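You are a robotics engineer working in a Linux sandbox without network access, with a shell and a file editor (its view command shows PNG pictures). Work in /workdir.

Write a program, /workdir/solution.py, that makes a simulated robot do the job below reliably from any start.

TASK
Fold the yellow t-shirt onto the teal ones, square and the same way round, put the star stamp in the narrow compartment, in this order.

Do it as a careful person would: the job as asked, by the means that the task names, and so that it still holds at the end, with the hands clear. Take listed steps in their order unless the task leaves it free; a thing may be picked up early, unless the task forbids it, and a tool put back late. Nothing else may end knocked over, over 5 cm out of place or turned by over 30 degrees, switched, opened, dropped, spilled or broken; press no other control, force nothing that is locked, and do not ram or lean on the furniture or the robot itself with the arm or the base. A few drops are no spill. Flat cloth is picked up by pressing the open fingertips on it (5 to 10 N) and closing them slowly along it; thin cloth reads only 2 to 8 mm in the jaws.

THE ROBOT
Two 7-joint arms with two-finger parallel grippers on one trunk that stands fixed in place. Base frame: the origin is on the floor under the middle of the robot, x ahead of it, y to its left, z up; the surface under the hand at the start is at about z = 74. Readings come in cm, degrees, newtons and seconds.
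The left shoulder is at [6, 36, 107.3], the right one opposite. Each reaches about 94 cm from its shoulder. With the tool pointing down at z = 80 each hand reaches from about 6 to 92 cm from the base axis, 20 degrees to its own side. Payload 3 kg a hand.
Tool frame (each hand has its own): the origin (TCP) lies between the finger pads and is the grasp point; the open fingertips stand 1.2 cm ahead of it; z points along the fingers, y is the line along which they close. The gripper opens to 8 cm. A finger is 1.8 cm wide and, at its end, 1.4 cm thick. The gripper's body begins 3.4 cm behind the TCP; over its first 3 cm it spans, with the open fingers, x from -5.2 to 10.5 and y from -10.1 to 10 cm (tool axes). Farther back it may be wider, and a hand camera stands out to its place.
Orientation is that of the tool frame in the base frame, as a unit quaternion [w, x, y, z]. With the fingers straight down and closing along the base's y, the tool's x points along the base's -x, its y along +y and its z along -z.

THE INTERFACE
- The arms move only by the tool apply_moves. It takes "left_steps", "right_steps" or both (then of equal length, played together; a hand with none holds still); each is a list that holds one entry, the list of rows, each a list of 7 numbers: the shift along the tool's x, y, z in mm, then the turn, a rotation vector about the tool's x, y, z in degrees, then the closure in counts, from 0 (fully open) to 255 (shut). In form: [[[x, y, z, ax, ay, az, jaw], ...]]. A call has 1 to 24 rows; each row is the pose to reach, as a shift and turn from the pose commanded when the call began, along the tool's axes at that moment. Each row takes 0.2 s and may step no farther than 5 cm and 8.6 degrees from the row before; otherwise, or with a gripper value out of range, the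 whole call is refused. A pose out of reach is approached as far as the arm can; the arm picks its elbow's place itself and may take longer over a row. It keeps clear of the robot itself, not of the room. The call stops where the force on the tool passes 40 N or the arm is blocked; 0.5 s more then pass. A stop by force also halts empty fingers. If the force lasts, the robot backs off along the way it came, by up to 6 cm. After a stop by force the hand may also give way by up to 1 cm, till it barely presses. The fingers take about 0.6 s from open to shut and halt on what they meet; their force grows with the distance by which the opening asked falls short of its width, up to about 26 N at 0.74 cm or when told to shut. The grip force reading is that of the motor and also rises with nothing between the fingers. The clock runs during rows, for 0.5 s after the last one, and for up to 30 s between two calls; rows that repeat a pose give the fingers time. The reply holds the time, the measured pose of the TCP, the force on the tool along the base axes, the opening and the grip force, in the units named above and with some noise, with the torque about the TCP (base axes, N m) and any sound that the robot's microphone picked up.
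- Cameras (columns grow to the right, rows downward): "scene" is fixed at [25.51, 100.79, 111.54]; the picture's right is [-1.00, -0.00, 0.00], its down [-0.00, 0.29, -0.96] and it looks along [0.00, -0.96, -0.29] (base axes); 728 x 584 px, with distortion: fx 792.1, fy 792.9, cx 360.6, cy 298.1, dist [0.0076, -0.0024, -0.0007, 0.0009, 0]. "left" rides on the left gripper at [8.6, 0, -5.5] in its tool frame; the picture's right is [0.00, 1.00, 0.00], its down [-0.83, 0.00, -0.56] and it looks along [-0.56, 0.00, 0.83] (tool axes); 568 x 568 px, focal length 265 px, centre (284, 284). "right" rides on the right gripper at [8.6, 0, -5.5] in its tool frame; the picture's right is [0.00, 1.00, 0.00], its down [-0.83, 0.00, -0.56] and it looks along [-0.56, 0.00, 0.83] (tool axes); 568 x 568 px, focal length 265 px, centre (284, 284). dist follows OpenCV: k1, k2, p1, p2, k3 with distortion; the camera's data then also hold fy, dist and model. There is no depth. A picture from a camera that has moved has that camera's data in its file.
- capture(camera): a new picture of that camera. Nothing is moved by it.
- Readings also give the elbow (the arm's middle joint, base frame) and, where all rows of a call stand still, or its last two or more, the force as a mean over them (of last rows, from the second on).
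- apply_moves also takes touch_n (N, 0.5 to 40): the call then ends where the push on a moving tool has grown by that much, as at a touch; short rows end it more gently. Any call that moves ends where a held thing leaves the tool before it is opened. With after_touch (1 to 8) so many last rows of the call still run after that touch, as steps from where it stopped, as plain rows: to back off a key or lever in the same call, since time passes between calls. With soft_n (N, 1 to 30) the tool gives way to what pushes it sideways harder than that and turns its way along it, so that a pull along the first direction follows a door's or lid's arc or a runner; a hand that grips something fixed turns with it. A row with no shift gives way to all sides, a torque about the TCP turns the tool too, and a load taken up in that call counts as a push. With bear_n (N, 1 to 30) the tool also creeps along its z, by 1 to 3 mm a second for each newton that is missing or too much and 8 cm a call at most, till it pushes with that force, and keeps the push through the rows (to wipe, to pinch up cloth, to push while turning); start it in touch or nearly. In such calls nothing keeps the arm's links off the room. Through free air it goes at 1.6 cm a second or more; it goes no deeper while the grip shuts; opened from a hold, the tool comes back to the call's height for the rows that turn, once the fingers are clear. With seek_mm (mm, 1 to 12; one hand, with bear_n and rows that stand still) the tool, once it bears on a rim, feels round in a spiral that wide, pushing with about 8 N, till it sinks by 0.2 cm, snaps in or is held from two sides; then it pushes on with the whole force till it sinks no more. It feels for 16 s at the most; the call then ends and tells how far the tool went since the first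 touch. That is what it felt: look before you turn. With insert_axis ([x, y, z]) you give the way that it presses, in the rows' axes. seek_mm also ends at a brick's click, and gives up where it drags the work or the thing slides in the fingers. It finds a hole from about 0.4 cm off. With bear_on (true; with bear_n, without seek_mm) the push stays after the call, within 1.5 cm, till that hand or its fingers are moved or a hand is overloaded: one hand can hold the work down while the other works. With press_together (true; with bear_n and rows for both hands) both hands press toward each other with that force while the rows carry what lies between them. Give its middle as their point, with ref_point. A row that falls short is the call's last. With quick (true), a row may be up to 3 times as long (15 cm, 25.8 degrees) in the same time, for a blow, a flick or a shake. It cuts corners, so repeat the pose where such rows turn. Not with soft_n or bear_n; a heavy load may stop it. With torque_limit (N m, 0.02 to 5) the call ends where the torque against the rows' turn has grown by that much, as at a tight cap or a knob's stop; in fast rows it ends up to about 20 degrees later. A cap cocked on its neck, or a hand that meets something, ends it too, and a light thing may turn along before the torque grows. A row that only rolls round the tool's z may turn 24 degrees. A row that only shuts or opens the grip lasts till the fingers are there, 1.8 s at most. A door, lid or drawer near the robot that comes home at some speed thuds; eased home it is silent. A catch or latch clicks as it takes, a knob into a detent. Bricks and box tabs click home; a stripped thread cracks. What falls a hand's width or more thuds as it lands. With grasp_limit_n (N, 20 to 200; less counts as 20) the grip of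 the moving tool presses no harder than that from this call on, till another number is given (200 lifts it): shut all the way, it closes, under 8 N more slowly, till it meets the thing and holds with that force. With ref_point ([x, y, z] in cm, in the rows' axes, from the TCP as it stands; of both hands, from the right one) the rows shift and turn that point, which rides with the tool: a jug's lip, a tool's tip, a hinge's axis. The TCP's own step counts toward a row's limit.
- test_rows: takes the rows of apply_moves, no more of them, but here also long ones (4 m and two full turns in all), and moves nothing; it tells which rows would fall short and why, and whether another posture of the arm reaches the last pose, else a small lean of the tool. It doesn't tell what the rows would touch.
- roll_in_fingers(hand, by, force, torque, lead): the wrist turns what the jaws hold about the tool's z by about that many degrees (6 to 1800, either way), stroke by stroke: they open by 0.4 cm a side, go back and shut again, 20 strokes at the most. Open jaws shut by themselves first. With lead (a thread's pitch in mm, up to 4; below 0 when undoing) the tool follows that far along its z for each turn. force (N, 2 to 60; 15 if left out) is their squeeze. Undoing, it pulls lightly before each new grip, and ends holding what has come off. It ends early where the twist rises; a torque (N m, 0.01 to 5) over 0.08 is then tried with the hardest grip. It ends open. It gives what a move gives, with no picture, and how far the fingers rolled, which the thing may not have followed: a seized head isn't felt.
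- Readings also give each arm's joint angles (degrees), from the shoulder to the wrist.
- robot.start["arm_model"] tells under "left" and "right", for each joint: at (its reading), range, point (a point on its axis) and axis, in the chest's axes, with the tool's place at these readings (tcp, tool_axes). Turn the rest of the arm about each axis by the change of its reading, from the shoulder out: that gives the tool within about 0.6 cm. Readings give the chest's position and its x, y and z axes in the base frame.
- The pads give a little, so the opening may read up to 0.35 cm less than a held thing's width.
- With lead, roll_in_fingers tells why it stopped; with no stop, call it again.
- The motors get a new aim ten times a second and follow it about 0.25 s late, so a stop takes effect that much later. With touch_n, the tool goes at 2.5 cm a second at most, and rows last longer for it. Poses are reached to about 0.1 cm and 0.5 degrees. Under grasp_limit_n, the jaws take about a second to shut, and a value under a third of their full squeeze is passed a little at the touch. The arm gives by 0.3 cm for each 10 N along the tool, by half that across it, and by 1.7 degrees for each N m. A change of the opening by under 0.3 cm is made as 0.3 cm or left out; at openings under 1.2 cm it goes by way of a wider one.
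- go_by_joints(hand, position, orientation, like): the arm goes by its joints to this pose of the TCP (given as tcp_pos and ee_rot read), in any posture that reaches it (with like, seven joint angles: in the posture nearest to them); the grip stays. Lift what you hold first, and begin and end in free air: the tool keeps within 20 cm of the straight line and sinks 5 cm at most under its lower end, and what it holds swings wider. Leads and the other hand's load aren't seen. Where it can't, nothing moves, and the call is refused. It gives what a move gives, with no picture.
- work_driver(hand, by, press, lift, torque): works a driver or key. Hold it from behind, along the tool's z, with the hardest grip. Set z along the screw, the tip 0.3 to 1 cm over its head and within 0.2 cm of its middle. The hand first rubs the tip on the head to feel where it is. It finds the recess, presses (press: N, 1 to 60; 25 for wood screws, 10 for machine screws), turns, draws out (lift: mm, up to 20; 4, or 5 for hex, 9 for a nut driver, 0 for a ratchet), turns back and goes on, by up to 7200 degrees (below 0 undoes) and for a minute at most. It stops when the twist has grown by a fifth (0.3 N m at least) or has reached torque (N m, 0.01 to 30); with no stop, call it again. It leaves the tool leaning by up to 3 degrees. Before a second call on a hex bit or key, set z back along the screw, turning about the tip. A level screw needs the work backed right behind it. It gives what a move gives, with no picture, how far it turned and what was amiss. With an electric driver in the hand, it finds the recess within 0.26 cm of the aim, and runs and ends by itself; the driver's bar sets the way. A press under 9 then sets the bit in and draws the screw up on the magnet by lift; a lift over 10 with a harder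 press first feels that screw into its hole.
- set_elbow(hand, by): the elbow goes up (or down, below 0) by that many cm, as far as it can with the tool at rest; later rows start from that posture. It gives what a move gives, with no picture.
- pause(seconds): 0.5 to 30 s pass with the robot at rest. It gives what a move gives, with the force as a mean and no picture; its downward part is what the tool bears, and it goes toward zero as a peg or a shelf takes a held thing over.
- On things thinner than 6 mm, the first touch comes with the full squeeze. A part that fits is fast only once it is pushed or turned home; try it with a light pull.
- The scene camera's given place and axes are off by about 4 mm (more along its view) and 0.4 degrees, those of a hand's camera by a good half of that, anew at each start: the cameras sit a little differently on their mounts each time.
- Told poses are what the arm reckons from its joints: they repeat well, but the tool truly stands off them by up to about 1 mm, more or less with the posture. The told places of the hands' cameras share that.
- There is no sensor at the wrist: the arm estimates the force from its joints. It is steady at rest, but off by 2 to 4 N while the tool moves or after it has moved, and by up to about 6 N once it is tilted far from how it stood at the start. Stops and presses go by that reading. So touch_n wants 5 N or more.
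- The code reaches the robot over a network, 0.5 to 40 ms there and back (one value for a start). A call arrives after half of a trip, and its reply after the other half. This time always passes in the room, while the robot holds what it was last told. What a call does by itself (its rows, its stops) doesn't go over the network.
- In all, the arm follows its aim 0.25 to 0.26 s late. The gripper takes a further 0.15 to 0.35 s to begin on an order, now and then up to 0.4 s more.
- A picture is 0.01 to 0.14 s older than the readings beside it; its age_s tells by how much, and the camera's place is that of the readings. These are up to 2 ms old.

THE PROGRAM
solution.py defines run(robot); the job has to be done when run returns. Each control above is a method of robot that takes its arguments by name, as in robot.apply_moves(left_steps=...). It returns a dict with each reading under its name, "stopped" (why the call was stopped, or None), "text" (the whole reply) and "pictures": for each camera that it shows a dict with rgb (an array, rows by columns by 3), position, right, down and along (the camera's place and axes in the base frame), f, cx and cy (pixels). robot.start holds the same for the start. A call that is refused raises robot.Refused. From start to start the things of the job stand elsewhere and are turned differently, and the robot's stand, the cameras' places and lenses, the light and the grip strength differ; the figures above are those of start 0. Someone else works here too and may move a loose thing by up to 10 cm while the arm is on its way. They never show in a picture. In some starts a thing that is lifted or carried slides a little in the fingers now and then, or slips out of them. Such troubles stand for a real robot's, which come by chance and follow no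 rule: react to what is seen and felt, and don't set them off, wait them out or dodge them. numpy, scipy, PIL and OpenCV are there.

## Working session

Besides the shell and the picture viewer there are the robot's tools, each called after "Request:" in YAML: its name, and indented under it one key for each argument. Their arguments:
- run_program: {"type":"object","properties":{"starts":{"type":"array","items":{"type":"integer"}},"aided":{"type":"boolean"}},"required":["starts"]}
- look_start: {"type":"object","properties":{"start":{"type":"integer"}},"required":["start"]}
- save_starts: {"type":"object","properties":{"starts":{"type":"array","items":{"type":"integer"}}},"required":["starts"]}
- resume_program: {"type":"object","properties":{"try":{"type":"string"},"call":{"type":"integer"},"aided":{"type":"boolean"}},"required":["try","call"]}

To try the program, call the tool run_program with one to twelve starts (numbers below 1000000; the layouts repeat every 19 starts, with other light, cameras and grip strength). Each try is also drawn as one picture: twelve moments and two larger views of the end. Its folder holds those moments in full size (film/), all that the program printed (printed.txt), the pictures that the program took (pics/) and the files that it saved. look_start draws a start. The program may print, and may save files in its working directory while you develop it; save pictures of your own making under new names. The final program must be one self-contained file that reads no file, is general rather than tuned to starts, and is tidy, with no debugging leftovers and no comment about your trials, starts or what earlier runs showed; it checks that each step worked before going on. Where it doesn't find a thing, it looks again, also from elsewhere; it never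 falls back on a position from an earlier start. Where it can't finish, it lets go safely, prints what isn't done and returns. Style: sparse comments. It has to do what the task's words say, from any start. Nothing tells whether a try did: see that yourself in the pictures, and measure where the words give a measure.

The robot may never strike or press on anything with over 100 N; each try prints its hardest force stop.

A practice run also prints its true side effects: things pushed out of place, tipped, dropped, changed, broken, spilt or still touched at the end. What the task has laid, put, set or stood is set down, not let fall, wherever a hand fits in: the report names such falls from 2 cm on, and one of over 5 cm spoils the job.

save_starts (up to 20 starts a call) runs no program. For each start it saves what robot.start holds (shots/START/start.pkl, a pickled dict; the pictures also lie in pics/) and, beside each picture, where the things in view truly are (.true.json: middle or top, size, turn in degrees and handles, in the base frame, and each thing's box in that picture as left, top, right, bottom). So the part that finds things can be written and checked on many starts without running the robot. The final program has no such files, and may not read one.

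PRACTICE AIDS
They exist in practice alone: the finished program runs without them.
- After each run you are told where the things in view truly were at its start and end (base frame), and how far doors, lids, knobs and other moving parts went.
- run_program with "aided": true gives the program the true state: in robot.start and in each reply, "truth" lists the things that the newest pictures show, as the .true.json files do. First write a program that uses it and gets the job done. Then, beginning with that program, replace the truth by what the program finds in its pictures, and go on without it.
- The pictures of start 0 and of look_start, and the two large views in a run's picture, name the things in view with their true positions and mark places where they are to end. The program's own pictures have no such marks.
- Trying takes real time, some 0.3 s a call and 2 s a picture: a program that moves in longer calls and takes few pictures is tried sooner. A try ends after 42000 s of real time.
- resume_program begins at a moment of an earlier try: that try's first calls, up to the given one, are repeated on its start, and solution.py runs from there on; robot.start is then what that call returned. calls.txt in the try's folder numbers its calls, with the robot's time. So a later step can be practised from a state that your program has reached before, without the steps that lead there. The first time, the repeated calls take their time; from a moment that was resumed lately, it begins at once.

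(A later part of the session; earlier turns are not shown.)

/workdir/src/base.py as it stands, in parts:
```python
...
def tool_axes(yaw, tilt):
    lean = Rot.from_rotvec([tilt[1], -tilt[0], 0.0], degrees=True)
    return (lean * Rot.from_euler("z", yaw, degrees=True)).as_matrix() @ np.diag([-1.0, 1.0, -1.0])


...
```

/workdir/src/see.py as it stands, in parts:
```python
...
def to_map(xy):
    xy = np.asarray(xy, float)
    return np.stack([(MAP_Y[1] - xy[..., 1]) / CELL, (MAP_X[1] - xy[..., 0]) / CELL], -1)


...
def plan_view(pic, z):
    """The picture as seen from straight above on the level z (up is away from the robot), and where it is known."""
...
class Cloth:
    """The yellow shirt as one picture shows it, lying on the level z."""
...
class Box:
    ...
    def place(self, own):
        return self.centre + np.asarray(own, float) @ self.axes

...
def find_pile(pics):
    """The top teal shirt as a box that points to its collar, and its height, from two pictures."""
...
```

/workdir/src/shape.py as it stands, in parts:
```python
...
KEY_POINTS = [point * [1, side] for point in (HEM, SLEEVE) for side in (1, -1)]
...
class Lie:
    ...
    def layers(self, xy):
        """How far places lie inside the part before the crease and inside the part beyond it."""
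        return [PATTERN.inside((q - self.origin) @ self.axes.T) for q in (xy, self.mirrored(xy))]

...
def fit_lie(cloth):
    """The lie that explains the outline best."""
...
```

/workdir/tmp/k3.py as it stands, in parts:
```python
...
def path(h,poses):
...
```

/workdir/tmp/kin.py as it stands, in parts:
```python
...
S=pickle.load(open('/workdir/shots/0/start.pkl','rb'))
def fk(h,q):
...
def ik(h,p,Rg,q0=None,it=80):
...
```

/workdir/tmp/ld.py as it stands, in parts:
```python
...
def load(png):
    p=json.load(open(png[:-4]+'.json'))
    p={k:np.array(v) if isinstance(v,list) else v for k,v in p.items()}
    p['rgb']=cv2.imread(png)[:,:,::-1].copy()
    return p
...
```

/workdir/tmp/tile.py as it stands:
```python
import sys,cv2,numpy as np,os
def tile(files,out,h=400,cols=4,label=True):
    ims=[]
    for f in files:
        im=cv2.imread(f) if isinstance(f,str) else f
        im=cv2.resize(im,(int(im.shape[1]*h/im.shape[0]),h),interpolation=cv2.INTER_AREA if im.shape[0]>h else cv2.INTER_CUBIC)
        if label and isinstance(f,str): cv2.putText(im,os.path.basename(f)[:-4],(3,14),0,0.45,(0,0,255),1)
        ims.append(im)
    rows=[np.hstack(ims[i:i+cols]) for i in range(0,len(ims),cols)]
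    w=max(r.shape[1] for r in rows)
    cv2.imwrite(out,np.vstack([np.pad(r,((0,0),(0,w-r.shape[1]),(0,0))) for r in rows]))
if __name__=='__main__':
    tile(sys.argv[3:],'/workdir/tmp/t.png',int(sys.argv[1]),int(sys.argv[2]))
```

View /workdir/tmp/t.png

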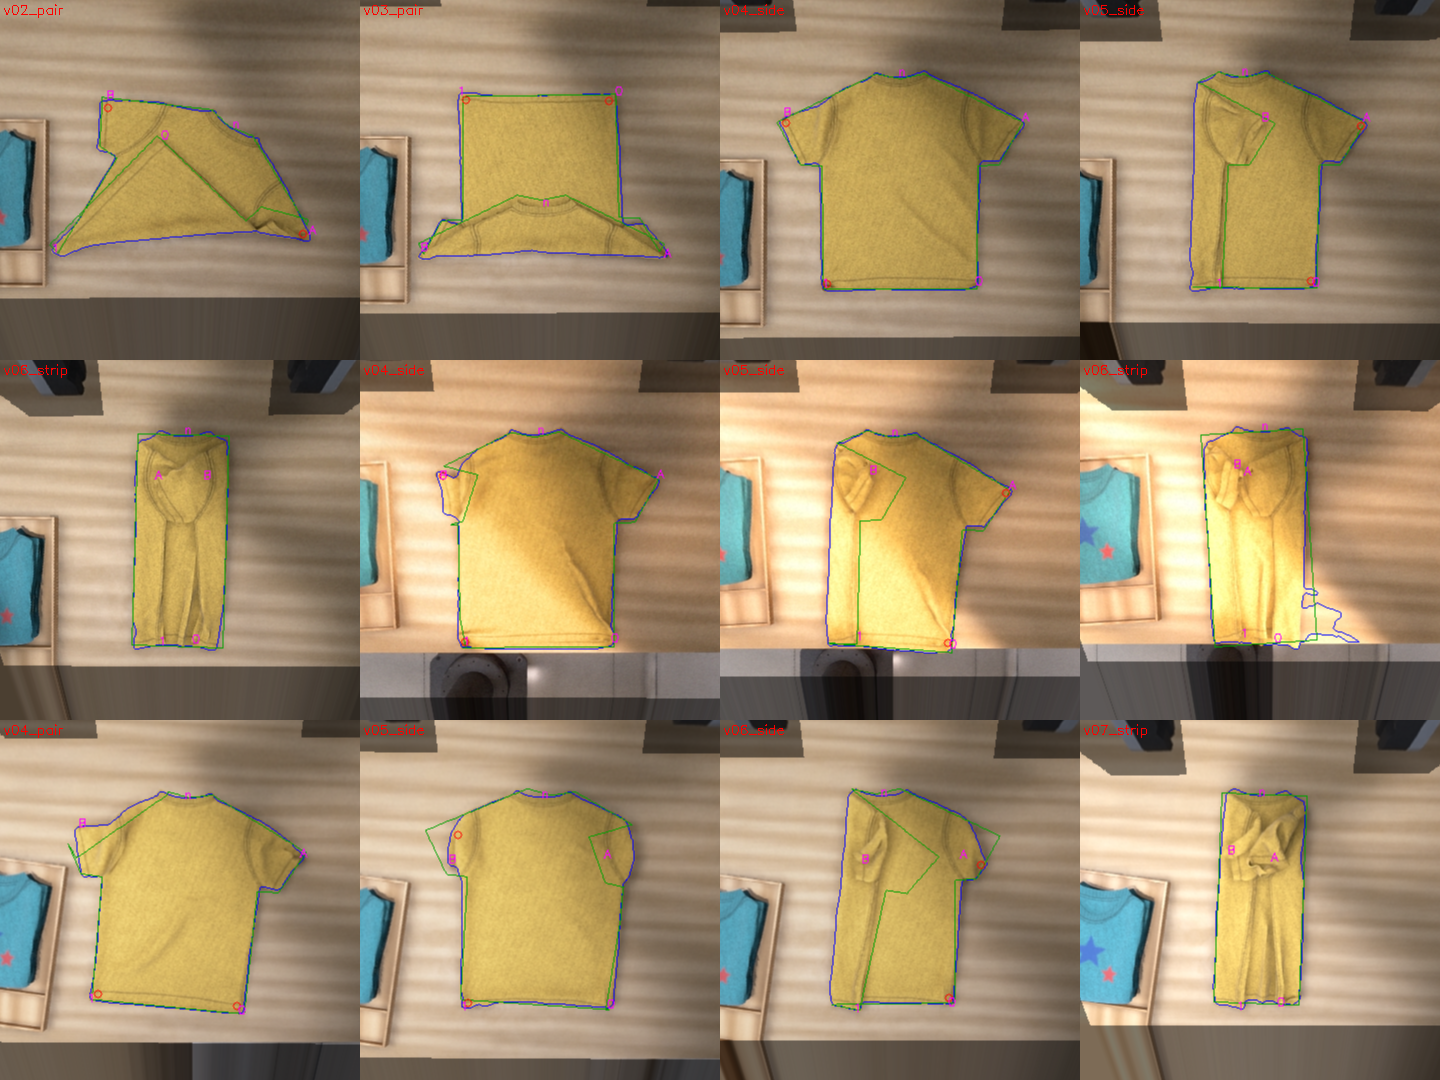

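```bash
cd /workdir; python3 tmp/tile.py 360 4 runs/011_start0/v0[23]*.png runs/011_start2/v0[24]*.png runs/011_start6/v0[23]*.png runs/011_start18/v0[23]*.png runs/011_start9/v04*.png runs/011_start16/v0[45]*.png runs/011_start11/v03*.png
```

```text
(no output)
```

View /workdir/tmp/t.png

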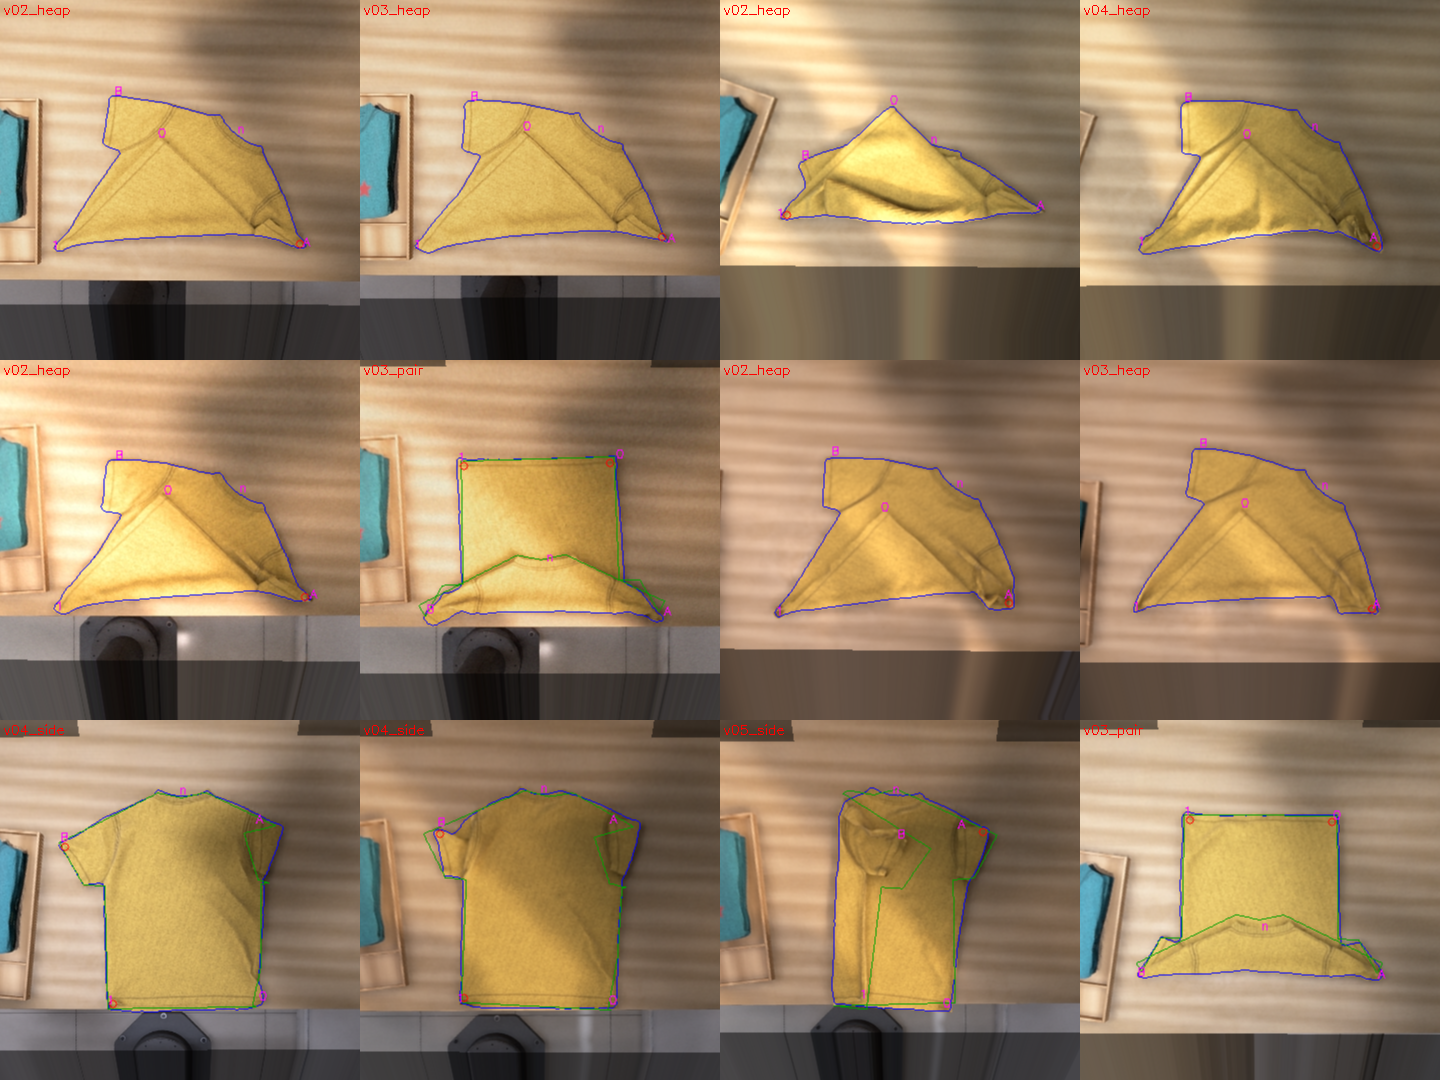

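```bash
cd /workdir && cat tmp/ld.py; cat tmp/f1.py; sed -n 12,24p runs/011_start0/log.txt | cut -c1-260; echo; tail -12 runs/011_start9/log.txt | cut -c1-260; echo; grep -A3 -B3 "passed its" runs/011_start16/log.txt | cut -c1-260; sed -n 27,33p runs/011_start0/calls.txt | cut -c1-400; tail -4 runs/011_start9/calls.txt | cut -c1-400
```

```text
import sys,json,pickle,glob,os
sys.path.insert(0,'/workdir/tmp')
from tile import tile
exec(''.join(open(f'/workdir/src/{n}.py').read() for n in os.environ.get('MODS','base see').split()))
def load(png):
    p=json.load(open(png[:-4]+'.json'))
    p={k:np.array(v) if isinstance(v,list) else v for k,v in p.items()}
    p['rgb']=cv2.imread(png)[:,:,::-1].copy()
    return p
def start(s): return pickle.load(open(f'/workdir/shots/{s}/start.pkl','rb'))
def truth(s,name):
    for f in glob.glob(f'/workdir/shots/{s}/pics/*.true.json'):
        for t in json.load(open(f))['things']:
            if name in t['name']: return t
import os; os.environ['MODS']='base see shape'
from ld import *
import time
ims=[]
for f in sys.argv[1:]:
    pic,t=pickle.load(open(f,'rb')); c=Cloth(pic,74.4)
    if not c.found: continue
    t0=time.time(); lie=fit_lie(c); t0=time.time()-t0
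    print(f[-28:],round(c.area),round(lie.error,2),lie.values.round(0),round(t0,1))
    im=cv2.resize(c.rgb[:,:,::-1],None,fx=2,fy=2)
    cv2.polylines(im,[(to_map(lie.place(outline_of(PATTERN.polygon)))*2+0.5).round().astype(np.int32)],True,(255,0,0),1)
    m=to_map(c.centre)*2
    ims.append(cv2.getRectSubPix(im,(620,560),(float(m[0]),float(m[1]))))
tile(ims,'/workdir/tmp/t.png',340,4)
     own=[[50.3,-15.8,122.9],[52.0,-18.5,108.5],[51.5,-11.1,111.5],[50.2,-17.8,158.0]] neck=[44.0,-18.8,133.9] open=0.14 top=159.0
[hangs] t=50.2 c=23 r=280 L=[76.0,7.7,109.9] 0.17 R=[76.0,-42.7,110.1] 0.23 elb=[30.0,24.0,126.0][29.0,-34.0,130.0]
     own=[[77.9,-13.6,87.6],[75.9,7.9,111.1],[75.7,-5.0,78.9],[76.0,-43.4,109.2]] neck=[76.3,-29.7,86.3] open=0.17 top=111.4
[laid] t=54.2 c=24 r=311 L=[38.1,7.6,75.8] 0.17 R=[38.0,-42.9,76.0] 0.23 elb=[19.0,21.0,133.0][23.0,-36.0,135.0]
     own=[[58.8,-14.2,75.6],[38.1,7.9,77.0],[67.3,-5.4,74.6],[38.0,-43.5,75.1]] neck=[59.5,-30.0,74.2] open=0.63 top=77.3
[fit err=0.69 v=[26.1,-4.2,-37.5,-176.4,12.2] area=925 over=20.8] t=61.2 c=27 r=336 L=[38.0,28.0,110.0] 7.95 R=[58.2,-17.6,120.8] 8.0 elb=[-6.0,46.0,136.0][18.0,-32.0,138.0]
     own=[[58.8,-14.3,75.6],[36.3,6.9,75.0],[67.3,-5.4,74.6],[37.0,-43.3,74.5]] neck=[59.6,-30.1,74.2] open=0.64 top=76.9
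[STOP stopped in row 1 (right hand): the force on the tool changed by as much as was asked; the commanded pose now l] t=67.5 c=29 r=344
[touch right z=75.23 f=3.4] t=67.5 c=29 r=344
[STOP stopped in row 2 (right hand): the force on the tool passed its limit at 60 N (the readings are from after the] t=68.8 c=30 r=351
[pinched] t=68.8 c=30 r=351 L=[38.0,28.0,110.0] 7.95 R=[37.5,-42.6,75.2] 0.29 elb=[-6.0,46.0,136.0][24.0,-37.0,135.0]
     own=[[58.8,-14.4,75.6],[36.3,6.9,75.0],[67.3,-5.4,74.6],[37.0,-43.4,74.1]] neck=[59.3,-30.1,74.2] open=0.63 top=76.9
[tip [ 57.3 -11.  111.4]] t=82.5 c=36 r=458 L=[38.2,-0.1,113.0] 7.95 R=[50.0,-17.6,159.0] 0.29 elb=[4.0,40.0,140.0][10.0,-34.0,140.0]

     own=[[41.4,-26.4,75.9],[40.6,4.1,75.1],[73.2,13.4,74.8],[76.8,-25.8,76.0]] neck=[82.6,-10.4,74.2] open=0.94 top=76.0
[STOP stopped in row 1 (left hand): the force on the tool changed by as much as was asked; the commanded pose now li] t=135.8 c=49 r=725
[touch left z=75.49 f=2.1] t=135.8 c=49 r=725
[STOP stopped in row 1 (right hand): the force on the tool changed by as much as was asked; the commanded pose now l] t=137.4 c=50 r=734
[touch right z=75.52 f=1.3] t=137.4 c=50 r=734
[pinched] t=139.6 c=51 r=748 L=[72.1,10.5,75.5] 0.31 R=[40.6,1.3,75.5] 0.24 elb=[35.0,26.0,119.0][21.0,-18.0,131.0]
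     own=[[41.2,-26.2,75.9],[41.3,1.4,75.4],[72.7,10.6,74.3],[76.8,-25.8,76.0]] neck=[82.6,-10.4,74.2] open=0.92 top=76.0
[over] t=144.0 c=53 r=784 L=[72.4,-13.0,79.5] 0.31 R=[40.7,-5.2,76.3] 0.24 elb=[33.0,18.0,112.0][21.0,-21.0,132.0]
     own=[[41.3,-26.2,75.9],[41.3,-5.1,76.2],[73.2,-13.1,78.5],[76.8,-25.8,76.0]] neck=[82.6,-10.4,74.2] open=0.7 top=79.6
[STOP stopped in row 10 (left hand): the force on the tool passed its limit at 52 N (the readings are from after the] t=155.4 c=57 r=829
[TROUBLE stopped in row 10 (left hand): the force on the tool passed its limit at 52 N (the readings are from after the stop); the commanded pose is now the measured one] t=155.4 c=57 r=829 L=[55.7,5.3,99.2] 6.2 R=[50.4,-11.5,102.7] 6.2 elb=[29.0,47.0,128.0][1
     own=[[41.3,-26.2,75.9],[41.0,-8.6,75.5],[71.7,-15.9,76.2],[76.8,-25.8,76.0]] neck=[82.6,-10.4,74.2] open=0.7 top=76.4

     own=[[62.6,-17.3,74.7],[41.5,4.4,75.2],[71.1,-7.2,74.1],[43.3,-47.0,74.5]] neck=[65.0,-32.2,74.2] open=0.66 top=76.7
[STOP stopped in row 1 (left hand): the force on the tool changed by as much as was asked; the commanded pose now li] t=70.2 c=29 r=351
[touch left z=75.52 f=1.5] t=70.2 c=29 r=351
[STOP stopped in row 1 (right hand): the force on the tool passed its limit at 40 N (the readings are from after the] t=71.7 c=30 r=363
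[touch right z=75.22 f=3.0] t=71.7 c=30 r=363
[pinched] t=73.9 c=31 r=381 L=[67.3,-6.8,75.5] 0.34 R=[41.7,-45.3,75.2] 0.34 elb=[32.0,17.0,115.0][25.0,-38.0,134.0]
     own=[[62.4,-17.1,74.9],[41.5,4.4,75.2],[68.5,-5.3,74.1],[41.7,-45.5,74.9]] neck=[64.0,-31.4,74.8] open=0.61 top=76.6
27 61.2 s capture
28 65.3 s apply_moves
29 67.5 s apply_moves
30 68.8 s apply_moves
31 72.9 s apply_moves
32 77.2 s apply_moves
33 79.6 s apply_moves
54 144.1 s capture
55 144.1 s capture
56 151.2 s apply_moves
57 155.4 s apply_moves
```

View /workdir/runs/011_start9/film.png

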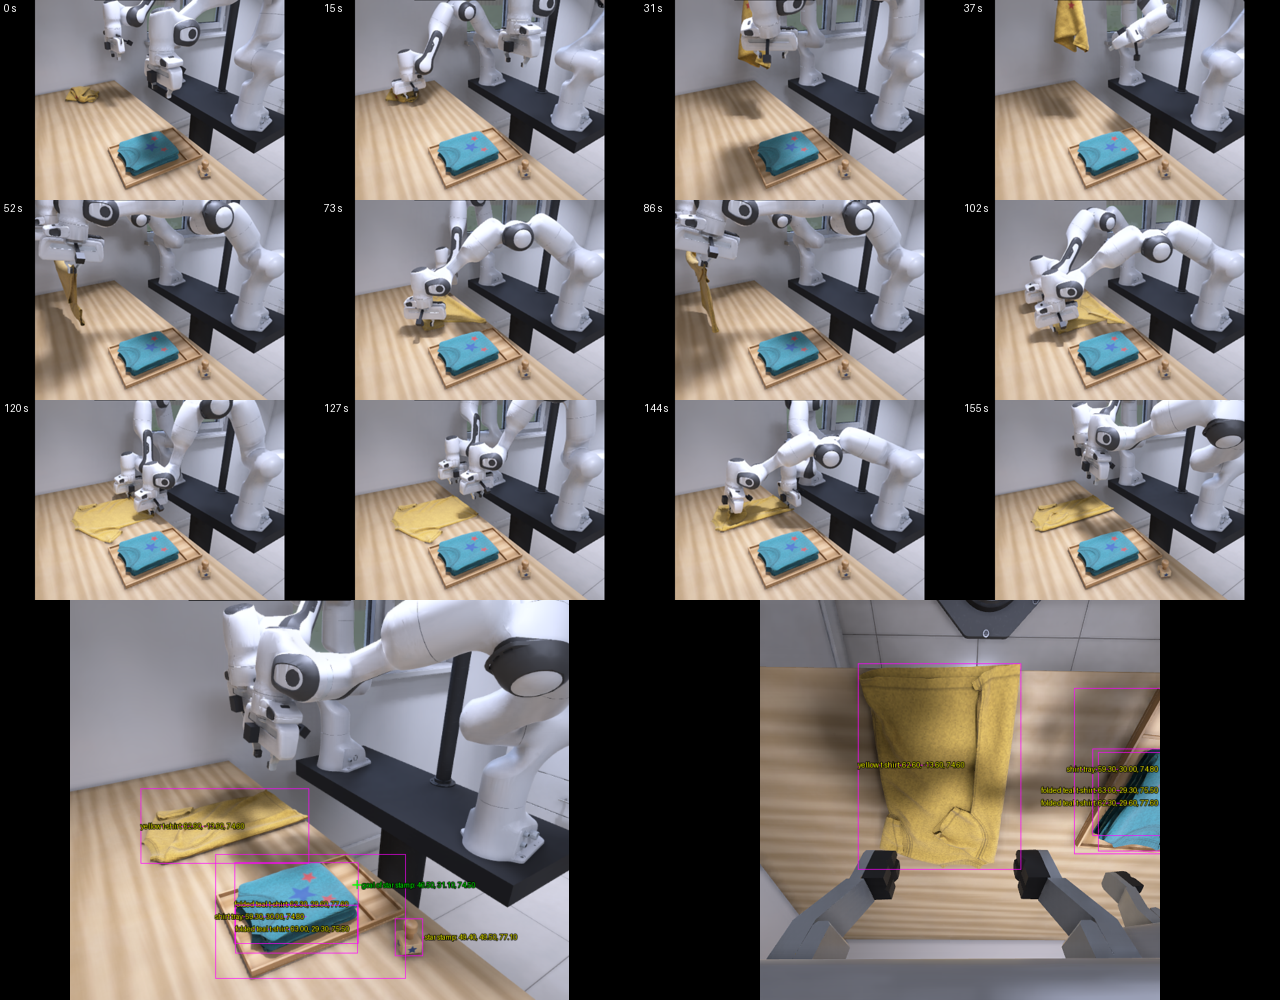

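```bash
cd /workdir && for k in 3 6 9 11 16; do echo == $k; grep -A1 -E "^\[(pinched|hangs|laid)" runs/011_start$k/log.txt | grep -v "^--" | paste - - | sed -E 's/t=[0-9.]+ c=([0-9]+) r=[0-9]+/c\1/; s/elb=\S+//; s/ open.*//' | awk 'NR>=7 && NR<=12' | cut -c1-230; done
cat > tmp/f2.py <<'E'
import os; os.environ['MODS']='base see shape'
from ld import *
for f in sys.argv[1:]:
    pic,t=pickle.load(open(f,'rb')); c=Cloth(pic,74.4); lie=fit_lie(c)
    print(f, round(lie.error,2))
    for point in KEY_POINTS[2:]:
        xy = lie.place(point)
        others = lie.place([q for q in KEY_POINTS if np.any(q != point)])
        seen = min(lie.cloth.corners, key=lambda c: np.linalg.norm(c.p - xy))
        print('  ',xy.round(1), np.linalg.norm(others - xy, axis=1).min().round(1), np.round(lie.layers(xy[None]),1).ravel(), np.linalg.norm(seen.p - xy).round(1), seen.p.round(1), round(seen.angle))
E
python3 tmp/f2.py runs/011_start{0,3,6,18,9,11,16}/v02*.pkl runs/011_start{0,18}/v03*.pkl runs/011_start2/v04*.pkl
```

```text
== 3
[pinched] c41 L=[66.4,1.3,75.5] 0.34 R=[66.3,-27.4,75.4] 0.35 	     own=[[66.4,-28.8,74.2],[66.5,2.7,74.9],[38.7,10.6,74.8],[37.2,-38.5,75.6]] neck=[47.1,-14.1,74.6]
[hangs] c43 L=[87.0,0.1,121.1] 0.34 R=[87.0,-28.2,121.1] 0.34 	     own=[[87.7,-29.6,120.0],[87.7,1.2,120.4],[89.8,3.2,87.1],[92.0,-31.3,86.4]] neck=[89.4,-14.6,79.4]
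[laid] c44 L=[38.2,0.0,76.0] 0.34 R=[38.2,-28.1,75.9] 0.35 	     own=[[38.3,-29.5,74.6],[38.3,1.4,75.4],[69.5,9.0,74.3],[68.6,-38.7,74.6]] neck=[77.6,-14.1,74.2]
[pinched] c51 L=[68.2,6.7,75.5] 0.3 R=[36.0,-1.2,75.5] 0.29 	     own=[[35.6,-29.4,75.7],[35.0,-1.1,74.7],[70.0,6.7,74.5],[68.6,-38.7,74.5]] neck=[77.6,-14.1,74.2]
[pinched] c62 L=[36.6,-25.2,75.5] 0.3 R=[67.5,-35.0,75.4] 0.3 	     own=[[35.6,-25.3,75.8],[35.0,-8.3,75.3],[68.4,-16.8,75.5],[68.2,-35.0,75.1]] neck=[77.4,-12.9,74.2]
== 6
[pinched] c49 L=[65.7,-9.6,75.5] 0.24 R=[66.2,-38.8,75.5] 0.36 	     own=[[66.2,-39.7,74.4],[65.7,-9.3,75.5],[38.9,-1.7,74.2],[37.8,-49.5,74.8]] neck=[48.4,-26.0,74.6]
[hangs] c51 L=[82.7,-12.0,121.0] 0.24 R=[82.7,-40.3,121.0] 0.24 	     own=[[83.0,-41.3,120.0],[82.7,-11.8,121.0],[84.7,-9.3,85.6],[86.3,-42.2,84.8]] neck=[84.2,-25.9,78.4]
[laid] c52 L=[38.8,-12.2,76.2] 0.24 R=[38.7,-40.4,76.2] 0.24 	     own=[[38.7,-41.3,75.2],[38.8,-12.0,76.2],[69.7,-6.9,74.1],[69.9,-50.3,75.1]] neck=[78.7,-26.3,74.2]
[pinched] c59 L=[70.4,-9.2,75.7] 0.3 R=[37.4,-13.6,75.5] 0.38 	     own=[[36.9,-41.0,75.0],[36.9,-13.8,76.0],[69.9,-9.1,74.0],[69.9,-50.3,75.1]] neck=[78.7,-26.3,74.2]
[pinched] c71 L=[36.2,-32.3,75.5] 0.24 R=[66.5,-43.7,75.5] 0.32 	     own=[[35.1,-32.2,74.6],[36.5,-15.9,75.4],[70.0,-18.1,77.1],[67.2,-43.9,75.3]] neck=[77.6,-22.5,74.2]
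== 9
[pinched] c41 L=[71.9,2.6,75.5] 0.26 R=[71.0,-26.0,75.5] 0.33 	     own=[[70.9,-26.7,74.3],[72.0,3.9,75.7],[44.2,13.4,74.7],[43.9,-35.4,74.3]] neck=[54.0,-11.2,74.6]
[hangs] c43 L=[90.0,2.3,121.2] 0.24 R=[90.0,-26.1,121.2] 0.31 	     own=[[90.6,-26.8,120.3],[90.0,3.5,120.9],[94.3,5.7,86.1],[93.6,-25.9,86.1]] neck=[91.5,-11.2,79.3]
[laid] c44 L=[43.6,2.0,76.1] 0.24 R=[44.0,-26.2,75.8] 0.31 	     own=[[44.0,-26.9,74.7],[43.6,3.2,76.3],[73.2,13.4,74.8],[76.8,-25.8,76.0]] neck=[82.6,-10.4,74.2]
[pinched] c51 L=[72.1,10.5,75.5] 0.31 R=[40.6,1.3,75.5] 0.24 	     own=[[41.2,-26.2,75.9],[41.3,1.4,75.4],[72.7,10.6,74.3],[76.8,-25.8,76.0]] neck=[82.6,-10.4,74.2]
== 11
[pinched] c42 L=[66.7,-10.8,75.4] 0.21 R=[66.3,-39.0,75.5] 0.24 	     own=[[66.3,-39.0,74.5],[66.8,-9.9,74.8],[38.3,-0.2,74.9],[37.3,-48.4,74.9]] neck=[46.7,-25.0,74.6]
[hangs] c44 L=[83.8,-10.2,121.2] 0.17 R=[83.7,-38.5,121.0] 0.24 	     own=[[84.0,-38.6,120.1],[84.4,-9.6,120.5],[86.0,-5.8,86.8],[86.2,-43.5,86.5]] neck=[85.4,-23.0,78.7]
[laid] c45 L=[37.8,-10.4,76.1] 0.17 R=[38.2,-38.8,75.9] 0.24 	     own=[[38.2,-38.8,74.9],[37.8,-9.4,75.5],[71.0,-2.7,74.4],[69.2,-47.9,74.3]] neck=[78.4,-23.9,74.2]
[pinched] c52 L=[37.0,-5.0,75.5] 0.24 R=[34.8,-32.7,75.7] 0.32 	     own=[[34.7,-33.1,74.3],[36.3,-3.4,74.7],[68.8,-0.8,74.3],[62.6,-45.2,74.3]] neck=[74.4,-22.3,74.2]
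[hangs] c54 L=[83.7,-10.3,121.0] 0.24 R=[83.8,-38.7,121.0] 0.32 	     own=[[84.1,-38.5,119.6],[84.1,-9.7,119.3],[83.1,-5.6,87.2],[81.8,-38.7,88.3]] neck=[85.5,-25.1,80.2]
[laid] c55 L=[38.2,-10.5,75.9] 0.24 R=[38.0,-38.8,76.0] 0.32 	     own=[[37.8,-38.5,74.6],[37.4,-9.3,75.1],[64.8,-6.4,74.1],[65.8,-37.5,74.7]] neck=[77.8,-25.1,74.2]
== 16
[pinched] c41 L=[71.7,-6.3,75.6] 0.34 R=[71.2,-34.7,75.4] 0.3 	     own=[[71.3,-35.4,74.4],[72.6,-5.2,75.5],[44.0,3.8,75.0],[43.8,-45.1,75.3]] neck=[53.5,-20.8,74.6]
[hangs] c43 L=[85.3,-7.6,121.0] 0.3 R=[85.3,-35.9,121.0] 0.3 	     own=[[85.8,-36.6,120.1],[86.0,-6.4,121.2],[89.4,-5.3,85.9],[89.1,-36.2,85.9]] neck=[85.7,-21.7,79.1]
[laid] c44 L=[43.7,-7.4,75.9] 0.3 R=[43.8,-35.9,75.9] 0.3 	     own=[[43.9,-36.6,74.9],[44.4,-6.2,76.1],[76.3,-1.0,74.6],[77.1,-35.5,75.7]] neck=[83.3,-21.7,74.2]
[pinched] c51 L=[74.8,-3.2,75.8] 0.23 R=[42.1,-8.1,75.5] 0.34 	     own=[[40.7,-35.2,75.6],[40.7,-7.9,74.8],[76.9,-3.3,74.1],[77.0,-35.5,75.6]] neck=[83.2,-21.7,74.2]
runs/011_start0/v02_heap.pkl 0.69
   [67.5 -4.9] 11.9 [  0.1 -11.9] 0.7 [66.8 -4.8] 105
   [ 42.2 -43.7] 34.6 [-1.7  0.1] 5.4 [ 36.8 -43.7] 59
runs/011_start3/v02_pair.pkl 0.57
   [65.3  1.5] 13.4 [  0.1 -13.2] 0.9 [64.5  1.6] 106
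   [ 40.8 -39.7] 34.6 [-0.8  0.1] 4.0 [ 36.9 -39.9] 71
runs/011_start6/v02_heap.pkl 0.59
   [ 67.1 -11. ] 12.1 [  0.1 -12. ] 1.0 [ 66.  -10.9] 111
   [ 42.7 -50.7] 34.6 [-1.7  0.1] 4.4 [ 38.3 -51.2] 55
runs/011_start18/v02_heap.pkl 0.76
   [64.6 -3.1] 12.6 [  0.1 -12.6] 1.3 [63.4 -2.7] 106
   [ 40.2 -43. ] 34.6 [-1.4  0.1] 6.7 [ 34.1 -40.1] 103
runs/011_start9/v02_pair.pkl 0.55
   [71.5  2.3] 13.5 [  0.1 -13.3] 0.8 [70.7  2.4] 105
   [ 45.6 -38.2] 34.6 [-0.8  0.1] 3.6 [ 42.1 -38.6] 57
runs/011_start11/v02_pair.pkl 0.47
   [ 67.1 -12.8] 13.6 [  0.1 -13.6] 0.8 [ 66.3 -12.8] 107
   [ 39.1 -51.5] 34.6 [-0.9  0.1] 3.6 [ 35.6 -50.4] 110
runs/011_start16/v02_pair.pkl 0.5
   [71.2 -6.9] 13.9 [  0.1 -13.6] 1.2 [70.1 -6.6] 107
   [ 45.2 -47.7] 34.6 [-0.5  0.1] 3.0 [ 42.2 -47.8] 71
runs/011_start0/v03_heap.pkl 0.65
   [65.8 -2. ] 12.0 [  0.1 -11.9] 1.1 [64.8 -1.5] 106
   [ 42.1 -41.9] 34.6 [-1.7  0.1] 5.1 [ 37.  -41.6] 53
runs/011_start18/v03_heap.pkl 0.66
   [68.6 -0.7] 13.7 [  0.1 -13.8] 1.0 [67.8 -0.2] 106
   [ 39.4 -38.5] 34.6 [-0.8  0.1] 4.6 [ 35.1 -36.8] 83
runs/011_start2/v04_heap.pkl 0.89
   [ 63.1 -21. ] 12.6 [  0.1 -12.6] 1.6 [ 61.9 -20. ] 112
   [ 38.8 -61.2] 34.6 [-1.4  0.1] 6.6 [ 32.4 -59.5] 77
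```

```bash
cd /workdir && grep -h "^\[pile" runs/011_start*/log.txt; ls runs/011_start3/pics | head; cat > tmp/p1.py <<'E'
import os; os.environ['MODS']='base see shape'
from ld import *
ims=[]
for k in (3,6,9,16):
    fs=sorted(glob.glob(f'runs/011_start{k}/pics/*left.png'))
    fs=[f for f in fs if not os.path.basename(f).startswith('000')][:2]
    pics=[load(f) for f in fs]
    pile=find_pile(pics); print(fs,pile.centre,pile.size,pile.top)
    rgb,known=plan_view(pics[1],pile.top-0.5)
    im=cv2.resize(rgb[:,:,::-1],None,fx=3,fy=3,interpolation=cv2.INTER_CUBIC)
    cv2.polylines(im,[(to_map(pile.place(pile.size/2*np.array([[1,1],[1,-1],[-1,-1],[-1,1]])))*3+1).round().astype(np.int32)],True,(0,0,255),1)
    m=to_map(pile.centre-[4,0])*3
    ims.append(cv2.getRectSubPix(im,(480,640),(float(m[0]),float(m[1]))))
    if k==3: 
        for f in glob.glob(f'/workdir/shots/{k}/pics/*scene.true.json'):
            for t in json.load(open(f))['things']: print(t)
tile(ims,'/workdir/tmp/t.png',520,4)
E
python3 tmp/p1.py
```

```text
[pile [52.19 21.02] 1.2 [21.12 17.79] ends -10.81 11.42 top 77.71] t=4.3 c=4 r=3
[pile [48.21 14.82] -6.4 [20.57 17.38] ends -10.52 11.09 top 77.68] t=5.5 c=4 r=5
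[pile [62.97 18.57] 7.3 [20.65 17.44] ends -10.55 11.14 top 77.73] t=4.9 c=4 r=4
[pile [48.53 30.66] -3.0 [20.96 17.68] ends -10.73 11.33 top 77.00] t=3.1 c=4 r=3
[pile [49.79 12.6 ] -18.4 [20.85 17.63] ends -10.62 11.27 top 77.48] t=5.5 c=4 r=4
[pile [47.28 24.18] 0.6 [20.67 17.42] ends -10.66 11.15 top 77.51] t=4.7 c=4 r=4
[pile [58.18 13.45] 4.7 [20.93 17.6 ] ends -10.75 11.24 top 77.83] t=4.7 c=4 r=4
[pile [61.65 29.35] -3.6 [20.79 17.59] ends -10.66 11.22 top 77.65] t=3.7 c=4 r=3
000_left.json
000_left.png
000_right.json
000_right.png
000_scene.json
000_scene.png
002_left.json
002_left.png
004_left.json
004_left.png
['runs/011_start3/pics/002_left.png', 'runs/011_start3/pics/004_left.png'] [47.28376219 24.18188162] [20.67344044 17.42165541] 77.51287536005434
{'name': 'yellow t-shirt', 'centre': [63.2, -49.6, 76.2], 'corners': [[52.2, -51.5, 75.5], [63.7, -59.1, 75.6], [73.8, -46.3, 75.0], [57.5, -38.1, 74.5]], 'top_z': 80.5, 'own_corners': [[58.2, -52.0, 74.3], [63.6, -49.0, 74.2], [66.6, -55.7, 74.1], [58.6, -38.2, 74.2]], 'lies_open': 0.22, 'neck': [67.7, -46.0, 74.2], 'box': [291, 210, 403, 261]}
{'name': 'star stamp', 'centre': [32.0, 45.9, 77.1], 'size': [3.8, 3.8, 6.3], 'yaw': -84.0, 'tilt': 0, 'foot_top_z': [74.0, 80.3], 'box': [428, 480, 478, 565]}
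{'name': 'narrow compartment', 'top': [31.7, 24.3, 74.5], 'size': [21.0, 5.8], 'yaw': -91.0}
{'name': 'folded teal t-shirt', 'centre': [47.6, 23.9, 77.6], 'size': [18.9, 22.9, 2.1], 'yaw': -90.0, 'tilt': 0, 'foot_top_z': [76.6, 78.7], 'box': [221, 346, 438, 433]}
{'name': 'folded teal t-shirt', 'centre': [48.3, 23.9, 75.5], 'size': [18.9, 22.9, 2.1], 'yaw': -91.0, 'tilt': 0, 'foot_top_z': [74.3, 76.7], 'box': [220, 390, 436, 454]}
{'name': 'shirt tray', 'centre': [44.5, 24.1, 74.8], 'size': [23.0, 33.0, 1.6], 'yaw': -91.0, 'tilt': 0, 'foot_top_z': [74.0, 75.6], 'box': [175, 354, 516, 491]}
['runs/011_start6/pics/002_left.png', 'runs/011_start6/pics/004_left.png'] [58.18216887 13.45044379] [20.93263533 17.59740401] 77.82516691819066
['runs/011_start9/pics/002_left.png', 'runs/011_start9/pics/004_left.png'] [61.64507034 29.35096593] [20.78751638 17.58653754] 77.64652872120764
['runs/011_start16/pics/002_left.png', 'runs/011_start16/pics/004_left.png'] [62.96519769 18.57360121] [20.64974635 17.43856522] 77.7251277051979
```

View /workdir/tmp/t.png

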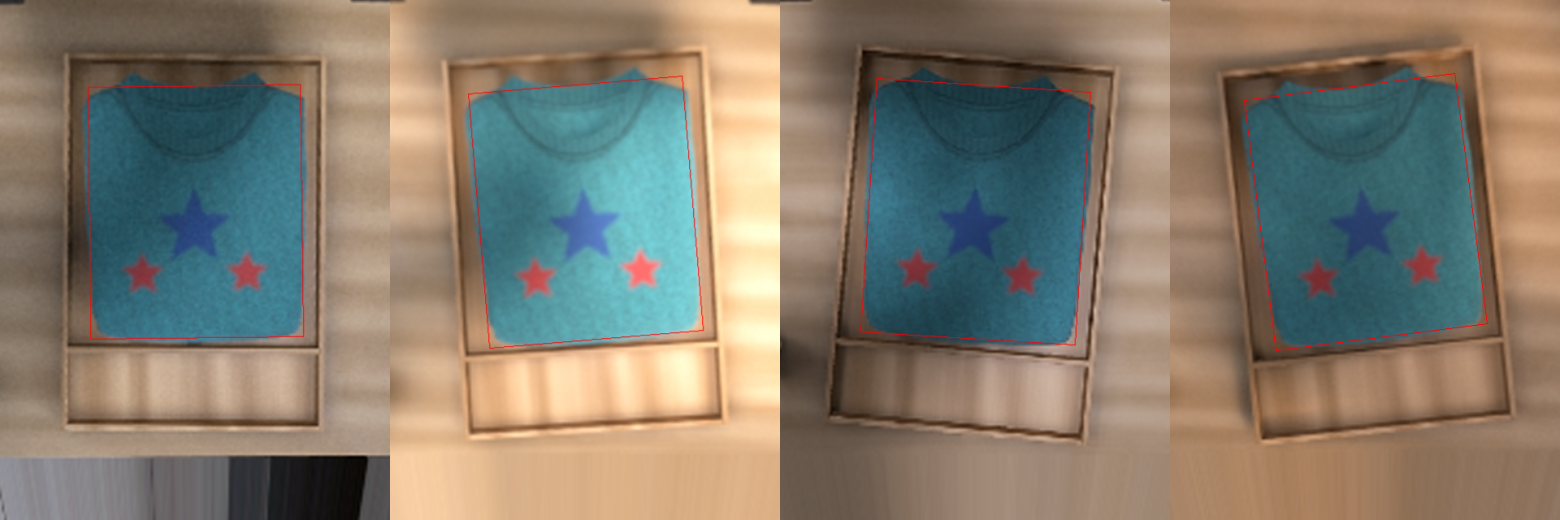

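```bash
cd /workdir && cat tmp/kin.py; cat tmp/c3.py; python3 tmp/c3.py
```

```text
import pickle,numpy as np,sys
sys.path.insert(0,'/workdir/src')
from base import unit, Rot
S=pickle.load(open('/workdir/shots/0/start.pkl','rb'))
def fk(h,q):
    m=S['arm_model'][h]
    R=np.eye(3);t=np.zeros(3);axes=[];pts=[]
    for i in range(7):
        a=unit(m['axis'][i]);p=np.array(m['point'][i])
        axes.append(R@a);pts.append(R@p+t)
        Ri=Rot.from_rotvec(a*np.radians(q[i]-m['at'][i])).as_matrix()
        t=R@(p-Ri@p)+t;R=R@Ri
    return R@np.array(m['tcp'])+t+[0,0,107.3],R@np.array(m['tool_axes']).T,np.array(axes),np.array(pts)+[0,0,107.3]
def ik(h,p,Rg,q0=None,it=80):
    m=S['arm_model'][h];rg=np.array(m['range'])
    q=np.array(m['at'] if q0 is None else q0,float)
    for _ in range(it):
        x,R,ax,pt=fk(h,q)
        e=np.r_[(np.array(p)-x)/30,Rot.from_matrix(Rg@R.T).as_rotvec()]
        if np.linalg.norm(e)<1e-3:break
        J=np.vstack([np.cross(ax,x-pt).T/30,ax.T])
        e=e*min(1,0.3/np.linalg.norm(e))
        free=np.ones(7,bool)
        for _ in range(3):
            Jf=J*free
            dq=np.degrees(Jf.T@np.linalg.solve(Jf@Jf.T+0.003*np.eye(6),e))
            bad=((q+dq<rg[:,0])|(q+dq>rg[:,1]))&free
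            if not bad.any():break
            free&=~bad
        q=np.clip(q+dq,rg[:,0],rg[:,1])
    x,R,_,_=fk(h,q)
    return q,np.linalg.norm(x-p),np.degrees(Rot.from_matrix(Rg@R.T).magnitude())
if __name__=='__main__':
    for h in ['left']:
      for lean in (0,20,35):
        print(h,lean)
        for y in range(40,-60,-10):
            xs=[]
            for x in range(28,100,2):
                tw=np.degrees(np.arctan2(y-36,x-6))
                q,e,a=ik(h,[x,y,75.5],pose_down(0,lean,tw))
                if e<0.2 and a<1: xs.append(x)
            print('  y',y,(min(xs),max(xs)) if xs else None)
from ld import *
for s in range(19):
    S=start(s)
    lim=[table_limits({k:np.asarray(v) for k,v in S['pictures'][c].items()},74) for c in ('right',)][0]
    t=truth(s,'tray'); a=t['yaw']+90; c=np.array(t['centre'][:2]); d=heading(a)
    P=[c+i*16.5*d+j*11.5*left_of(d) for i in(-1,1) for j in(-1,1)]
    te=truth(s,'teal'); st=truth(s,'stamp'); y=truth(s,'yellow')
    others=set()
    for f in glob.glob(f'/workdir/shots/{s}/pics/*.true.json'):
        others|={(q['name'],tuple(q.get('centre',q.get('top')))) for q in json.load(open(f))['things'] if not any(k in q['name'] for k in('teal','yellow','tray','stamp','narrow'))}
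    print(s,[None if v is None else round(v) for v in lim],'tray',c,round(a),'NR',P[0].round(),'FR',P[2].round(),'teal',te['centre'][:2],'stamp',st['centre'][:2],'heap',y['centre'][:2],others or '')
print(S['arm_model']['left']['range'])
0 [30, -69] tray [49.9 21.1] 0 NR [33. 10.] FR [66. 10.] teal [52.9, 21.0] stamp [35.4, 46.5] heap [67.3, -50.1] 
1 [None, -65] tray [52.1 22.9] -16 NR [33. 16.] FR [65.  7.] teal [55.0, 21.9] stamp [40.8, 49.8] heap [71.3, -41.3] 
2 [None, -75] tray [47.6 13.8] -19 NR [28.  8.] FR [59. -2.] teal [50.5, 12.6] stamp [33.5, 40.4] heap [59.5, -49.4] 
3 [None, -69] tray [44.5 24.1] -1 NR [28. 13.] FR [61. 12.] teal [47.6, 23.9] stamp [32.0, 45.9] heap [63.2, -49.6] 
4 [35, -70] tray [56.4 19.1] 18 NR [44.  3.] FR [76. 13.] teal [59.3, 19.9] stamp [42.0, 45.1] heap [74.8, -48.6] 
5 [None, -69] tray [46.7 22.4] 18 NR [35.  6.] FR [66. 17.] teal [49.7, 23.2] stamp [34.2, 44.0] heap [59.7, -41.5] 
6 [35, -79] tray [55.7 13.4] 3 NR [40.  1.] FR [73.  3.] teal [58.8, 13.4] stamp [43.2, 34.9] heap [76.5, -55.8] 
7 [30, -79] tray [48.8 18.4] -1 NR [32.  7.] FR [65.  7.] teal [51.9, 18.1] stamp [36.7, 34.8] heap [61.3, -54.9] 
8 [30, -75] tray [51.9 16.1] -7 NR [34.  7.] FR [67.  3.] teal [54.9, 15.6] stamp [37.1, 40.2] heap [73.7, -53.7] 
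9 [39, -65] tray [59.3 30. ] -5 NR [42. 20.] FR [75. 17.] teal [62.3, 29.6] stamp [49.4, 49.5] heap [70.1, -44.8] 
10 [40, -64] tray [60.2 29.1] -4 NR [43. 19.] FR [76. 16.] teal [63.2, 28.7] stamp [46.4, 48.9] heap [71.7, -38.8] 
11 [None, -80] tray [45.6 15.1] -8 NR [28.  6.] FR [60.  1.] teal [48.6, 14.5] stamp [36.2, 35.3] heap [61.3, -60.6] 
12 [35, -64] tray [57.2 26.6] -5 NR [40. 17.] FR [73. 14.] teal [60.2, 26.1] stamp [42.0, 47.0] heap [65.5, -46.6] 
13 [None, -70] tray [54.5 20.8] -4 NR [37. 10.] FR [70.  8.] teal [57.5, 20.4] stamp [43.5, 47.0] heap [72.5, -49.8] 
14 [None, -64] tray [55.  28.7] -9 NR [37. 20.] FR [69. 15.] teal [58.0, 28.1] stamp [44.0, 51.3] heap [66.4, -48.1] 
15 [None, -69] tray [51.2 21.8] 14 NR [38.  7.] FR [70. 15.] teal [54.3, 22.3] stamp [36.8, 44.3] heap [72.7, -46.4] 
16 [39, -70] tray [60.1 18.6] 6 NR [45.  5.] FR [78.  9.] teal [63.2, 18.7] stamp [47.4, 41.6] heap [80.6, -44.7] 
17 [None, -75] tray [45.2 20.8] 11 NR [31.  6.] FR [64. 13.] teal [48.2, 21.2] stamp [35.8, 41.0] heap [63.6, -55.7] 
18 [None, -64] tray [46. 31.] -4 NR [29. 21.] FR [62. 18.] teal [49.1, 30.6] stamp [31.0, 47.5] heap [65.0, -44.1] 
[[-164.0, 164.0], [-99.0, 99.0], [-164.0, 164.0], [6.0, 174.0], [-164.0, 164.0], [-33.0, 179.0], [-209.0, 119.0]]
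```

```bash
cd /workdir && cat > tmp/k5.py <<'E'
from kin import *
from base import tool_axes
def sweep(h,p,yaw,tilt=(0,0)):
    Rg=tool_axes(yaw,np.array(tilt,float))
    m=S['arm_model'][h]; old=[list(r) for r in m['range']]; m['range'][6]=[-400,400]
    az=np.degrees(np.arctan2(p[1]-36,p[0]-6))
    q,e,a=ik(h,p,Rg,[-az,30,0,90,0,60,yaw-az],200)
    out=[]
    for sgn in (1,-1):
        qq=q.copy()
        for k in range(60):
            x,R,ax,pt=fk(h,qq); J=np.vstack([np.cross(ax,x-pt).T/30,ax.T]); n=np.linalg.svd(J)[2][-1]; n*=np.sign(n[2])*sgn
            qq,e,a=ik(h,p,Rg,qq+3*n)
            if k%10==9: out.append((qq.round().astype(int).tolist(), fk(h,qq)[3][3].round().tolist()))
    m['range']=old
    print(p,yaw,q.round())
    for o in out: print('   ',o)
sweep('left',[64,-13,75.5],90)
sweep('left',[46,13,82],95)
E
cd tmp && python3 k5.py
```

```text
[64, -13, 75.5] 90 [ 40.  64.   0.  65.  -0.  51. 130.]
    ([29, 66, 17, 64, -20, 53, 139], [33.0, 18.0, 113.0])
    ([19, 70, 35, 63, -40, 58, 146], [35.0, 21.0, 111.0])
    ([11, 78, 52, 61, -59, 65, 151], [36.0, 23.0, 109.0])
    ([6, 88, 70, 60, -78, 74, 154], [37.0, 25.0, 105.0])
    ([4, 99, 87, 60, -96, 83, 155], [37.0, 26.0, 102.0])
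    ([4, 99, 87, 60, -96, 83, 155], [37.0, 26.0, 102.0])
    ([51, 66, -17, 64, 20, 53, 122], [28.0, 13.0, 113.0])
    ([61, 70, -35, 63, 40, 58, 114], [26.0, 10.0, 111.0])
    ([69, 78, -52, 61, 59, 65, 109], [23.0, 8.0, 109.0])
    ([75, 88, -70, 60, 78, 74, 106], [22.0, 8.0, 105.0])
    ([77, 99, -87, 60, 96, 83, 106], [21.0, 8.0, 102.0])
    ([77, 99, -87, 60, 96, 83, 106], [21.0, 8.0, 102.0])
[46, 13, 82] 95 [ 30.  15.   0. 145.   0.  21. 125.]
    ([11, 16, 17, 144, -13, 21, 134], [21.0, 31.0, 136.0])
    ([-8, 18, 33, 143, -26, 23, 144], [23.0, 34.0, 135.0])
    ([-24, 24, 48, 142, -41, 28, 154], [25.0, 38.0, 134.0])
    ([-38, 35, 61, 140, -57, 36, 164], [27.0, 43.0, 131.0])
    ([-48, 50, 71, 138, -72, 50, 172], [29.0, 50.0, 125.0])
    ([-54, 69, 78, 137, -84, 67, 175], [30.0, 55.0, 117.0])
    ([49, 16, -17, 144, 13, 21, 116], [18.0, 25.0, 136.0])
    ([67, 18, -33, 143, 26, 23, 106], [17.0, 22.0, 135.0])
    ([84, 24, -48, 142, 41, 28, 96], [14.0, 19.0, 134.0])
    ([98, 35, -61, 140, 57, 36, 85], [10.0, 14.0, 131.0])
    ([108, 50, -71, 138, 72, 50, 78], [6.0, 9.0, 125.0])
    ([113, 69, -78, 137, 84, 67, 74], [1.0, 5.0, 117.0])
```

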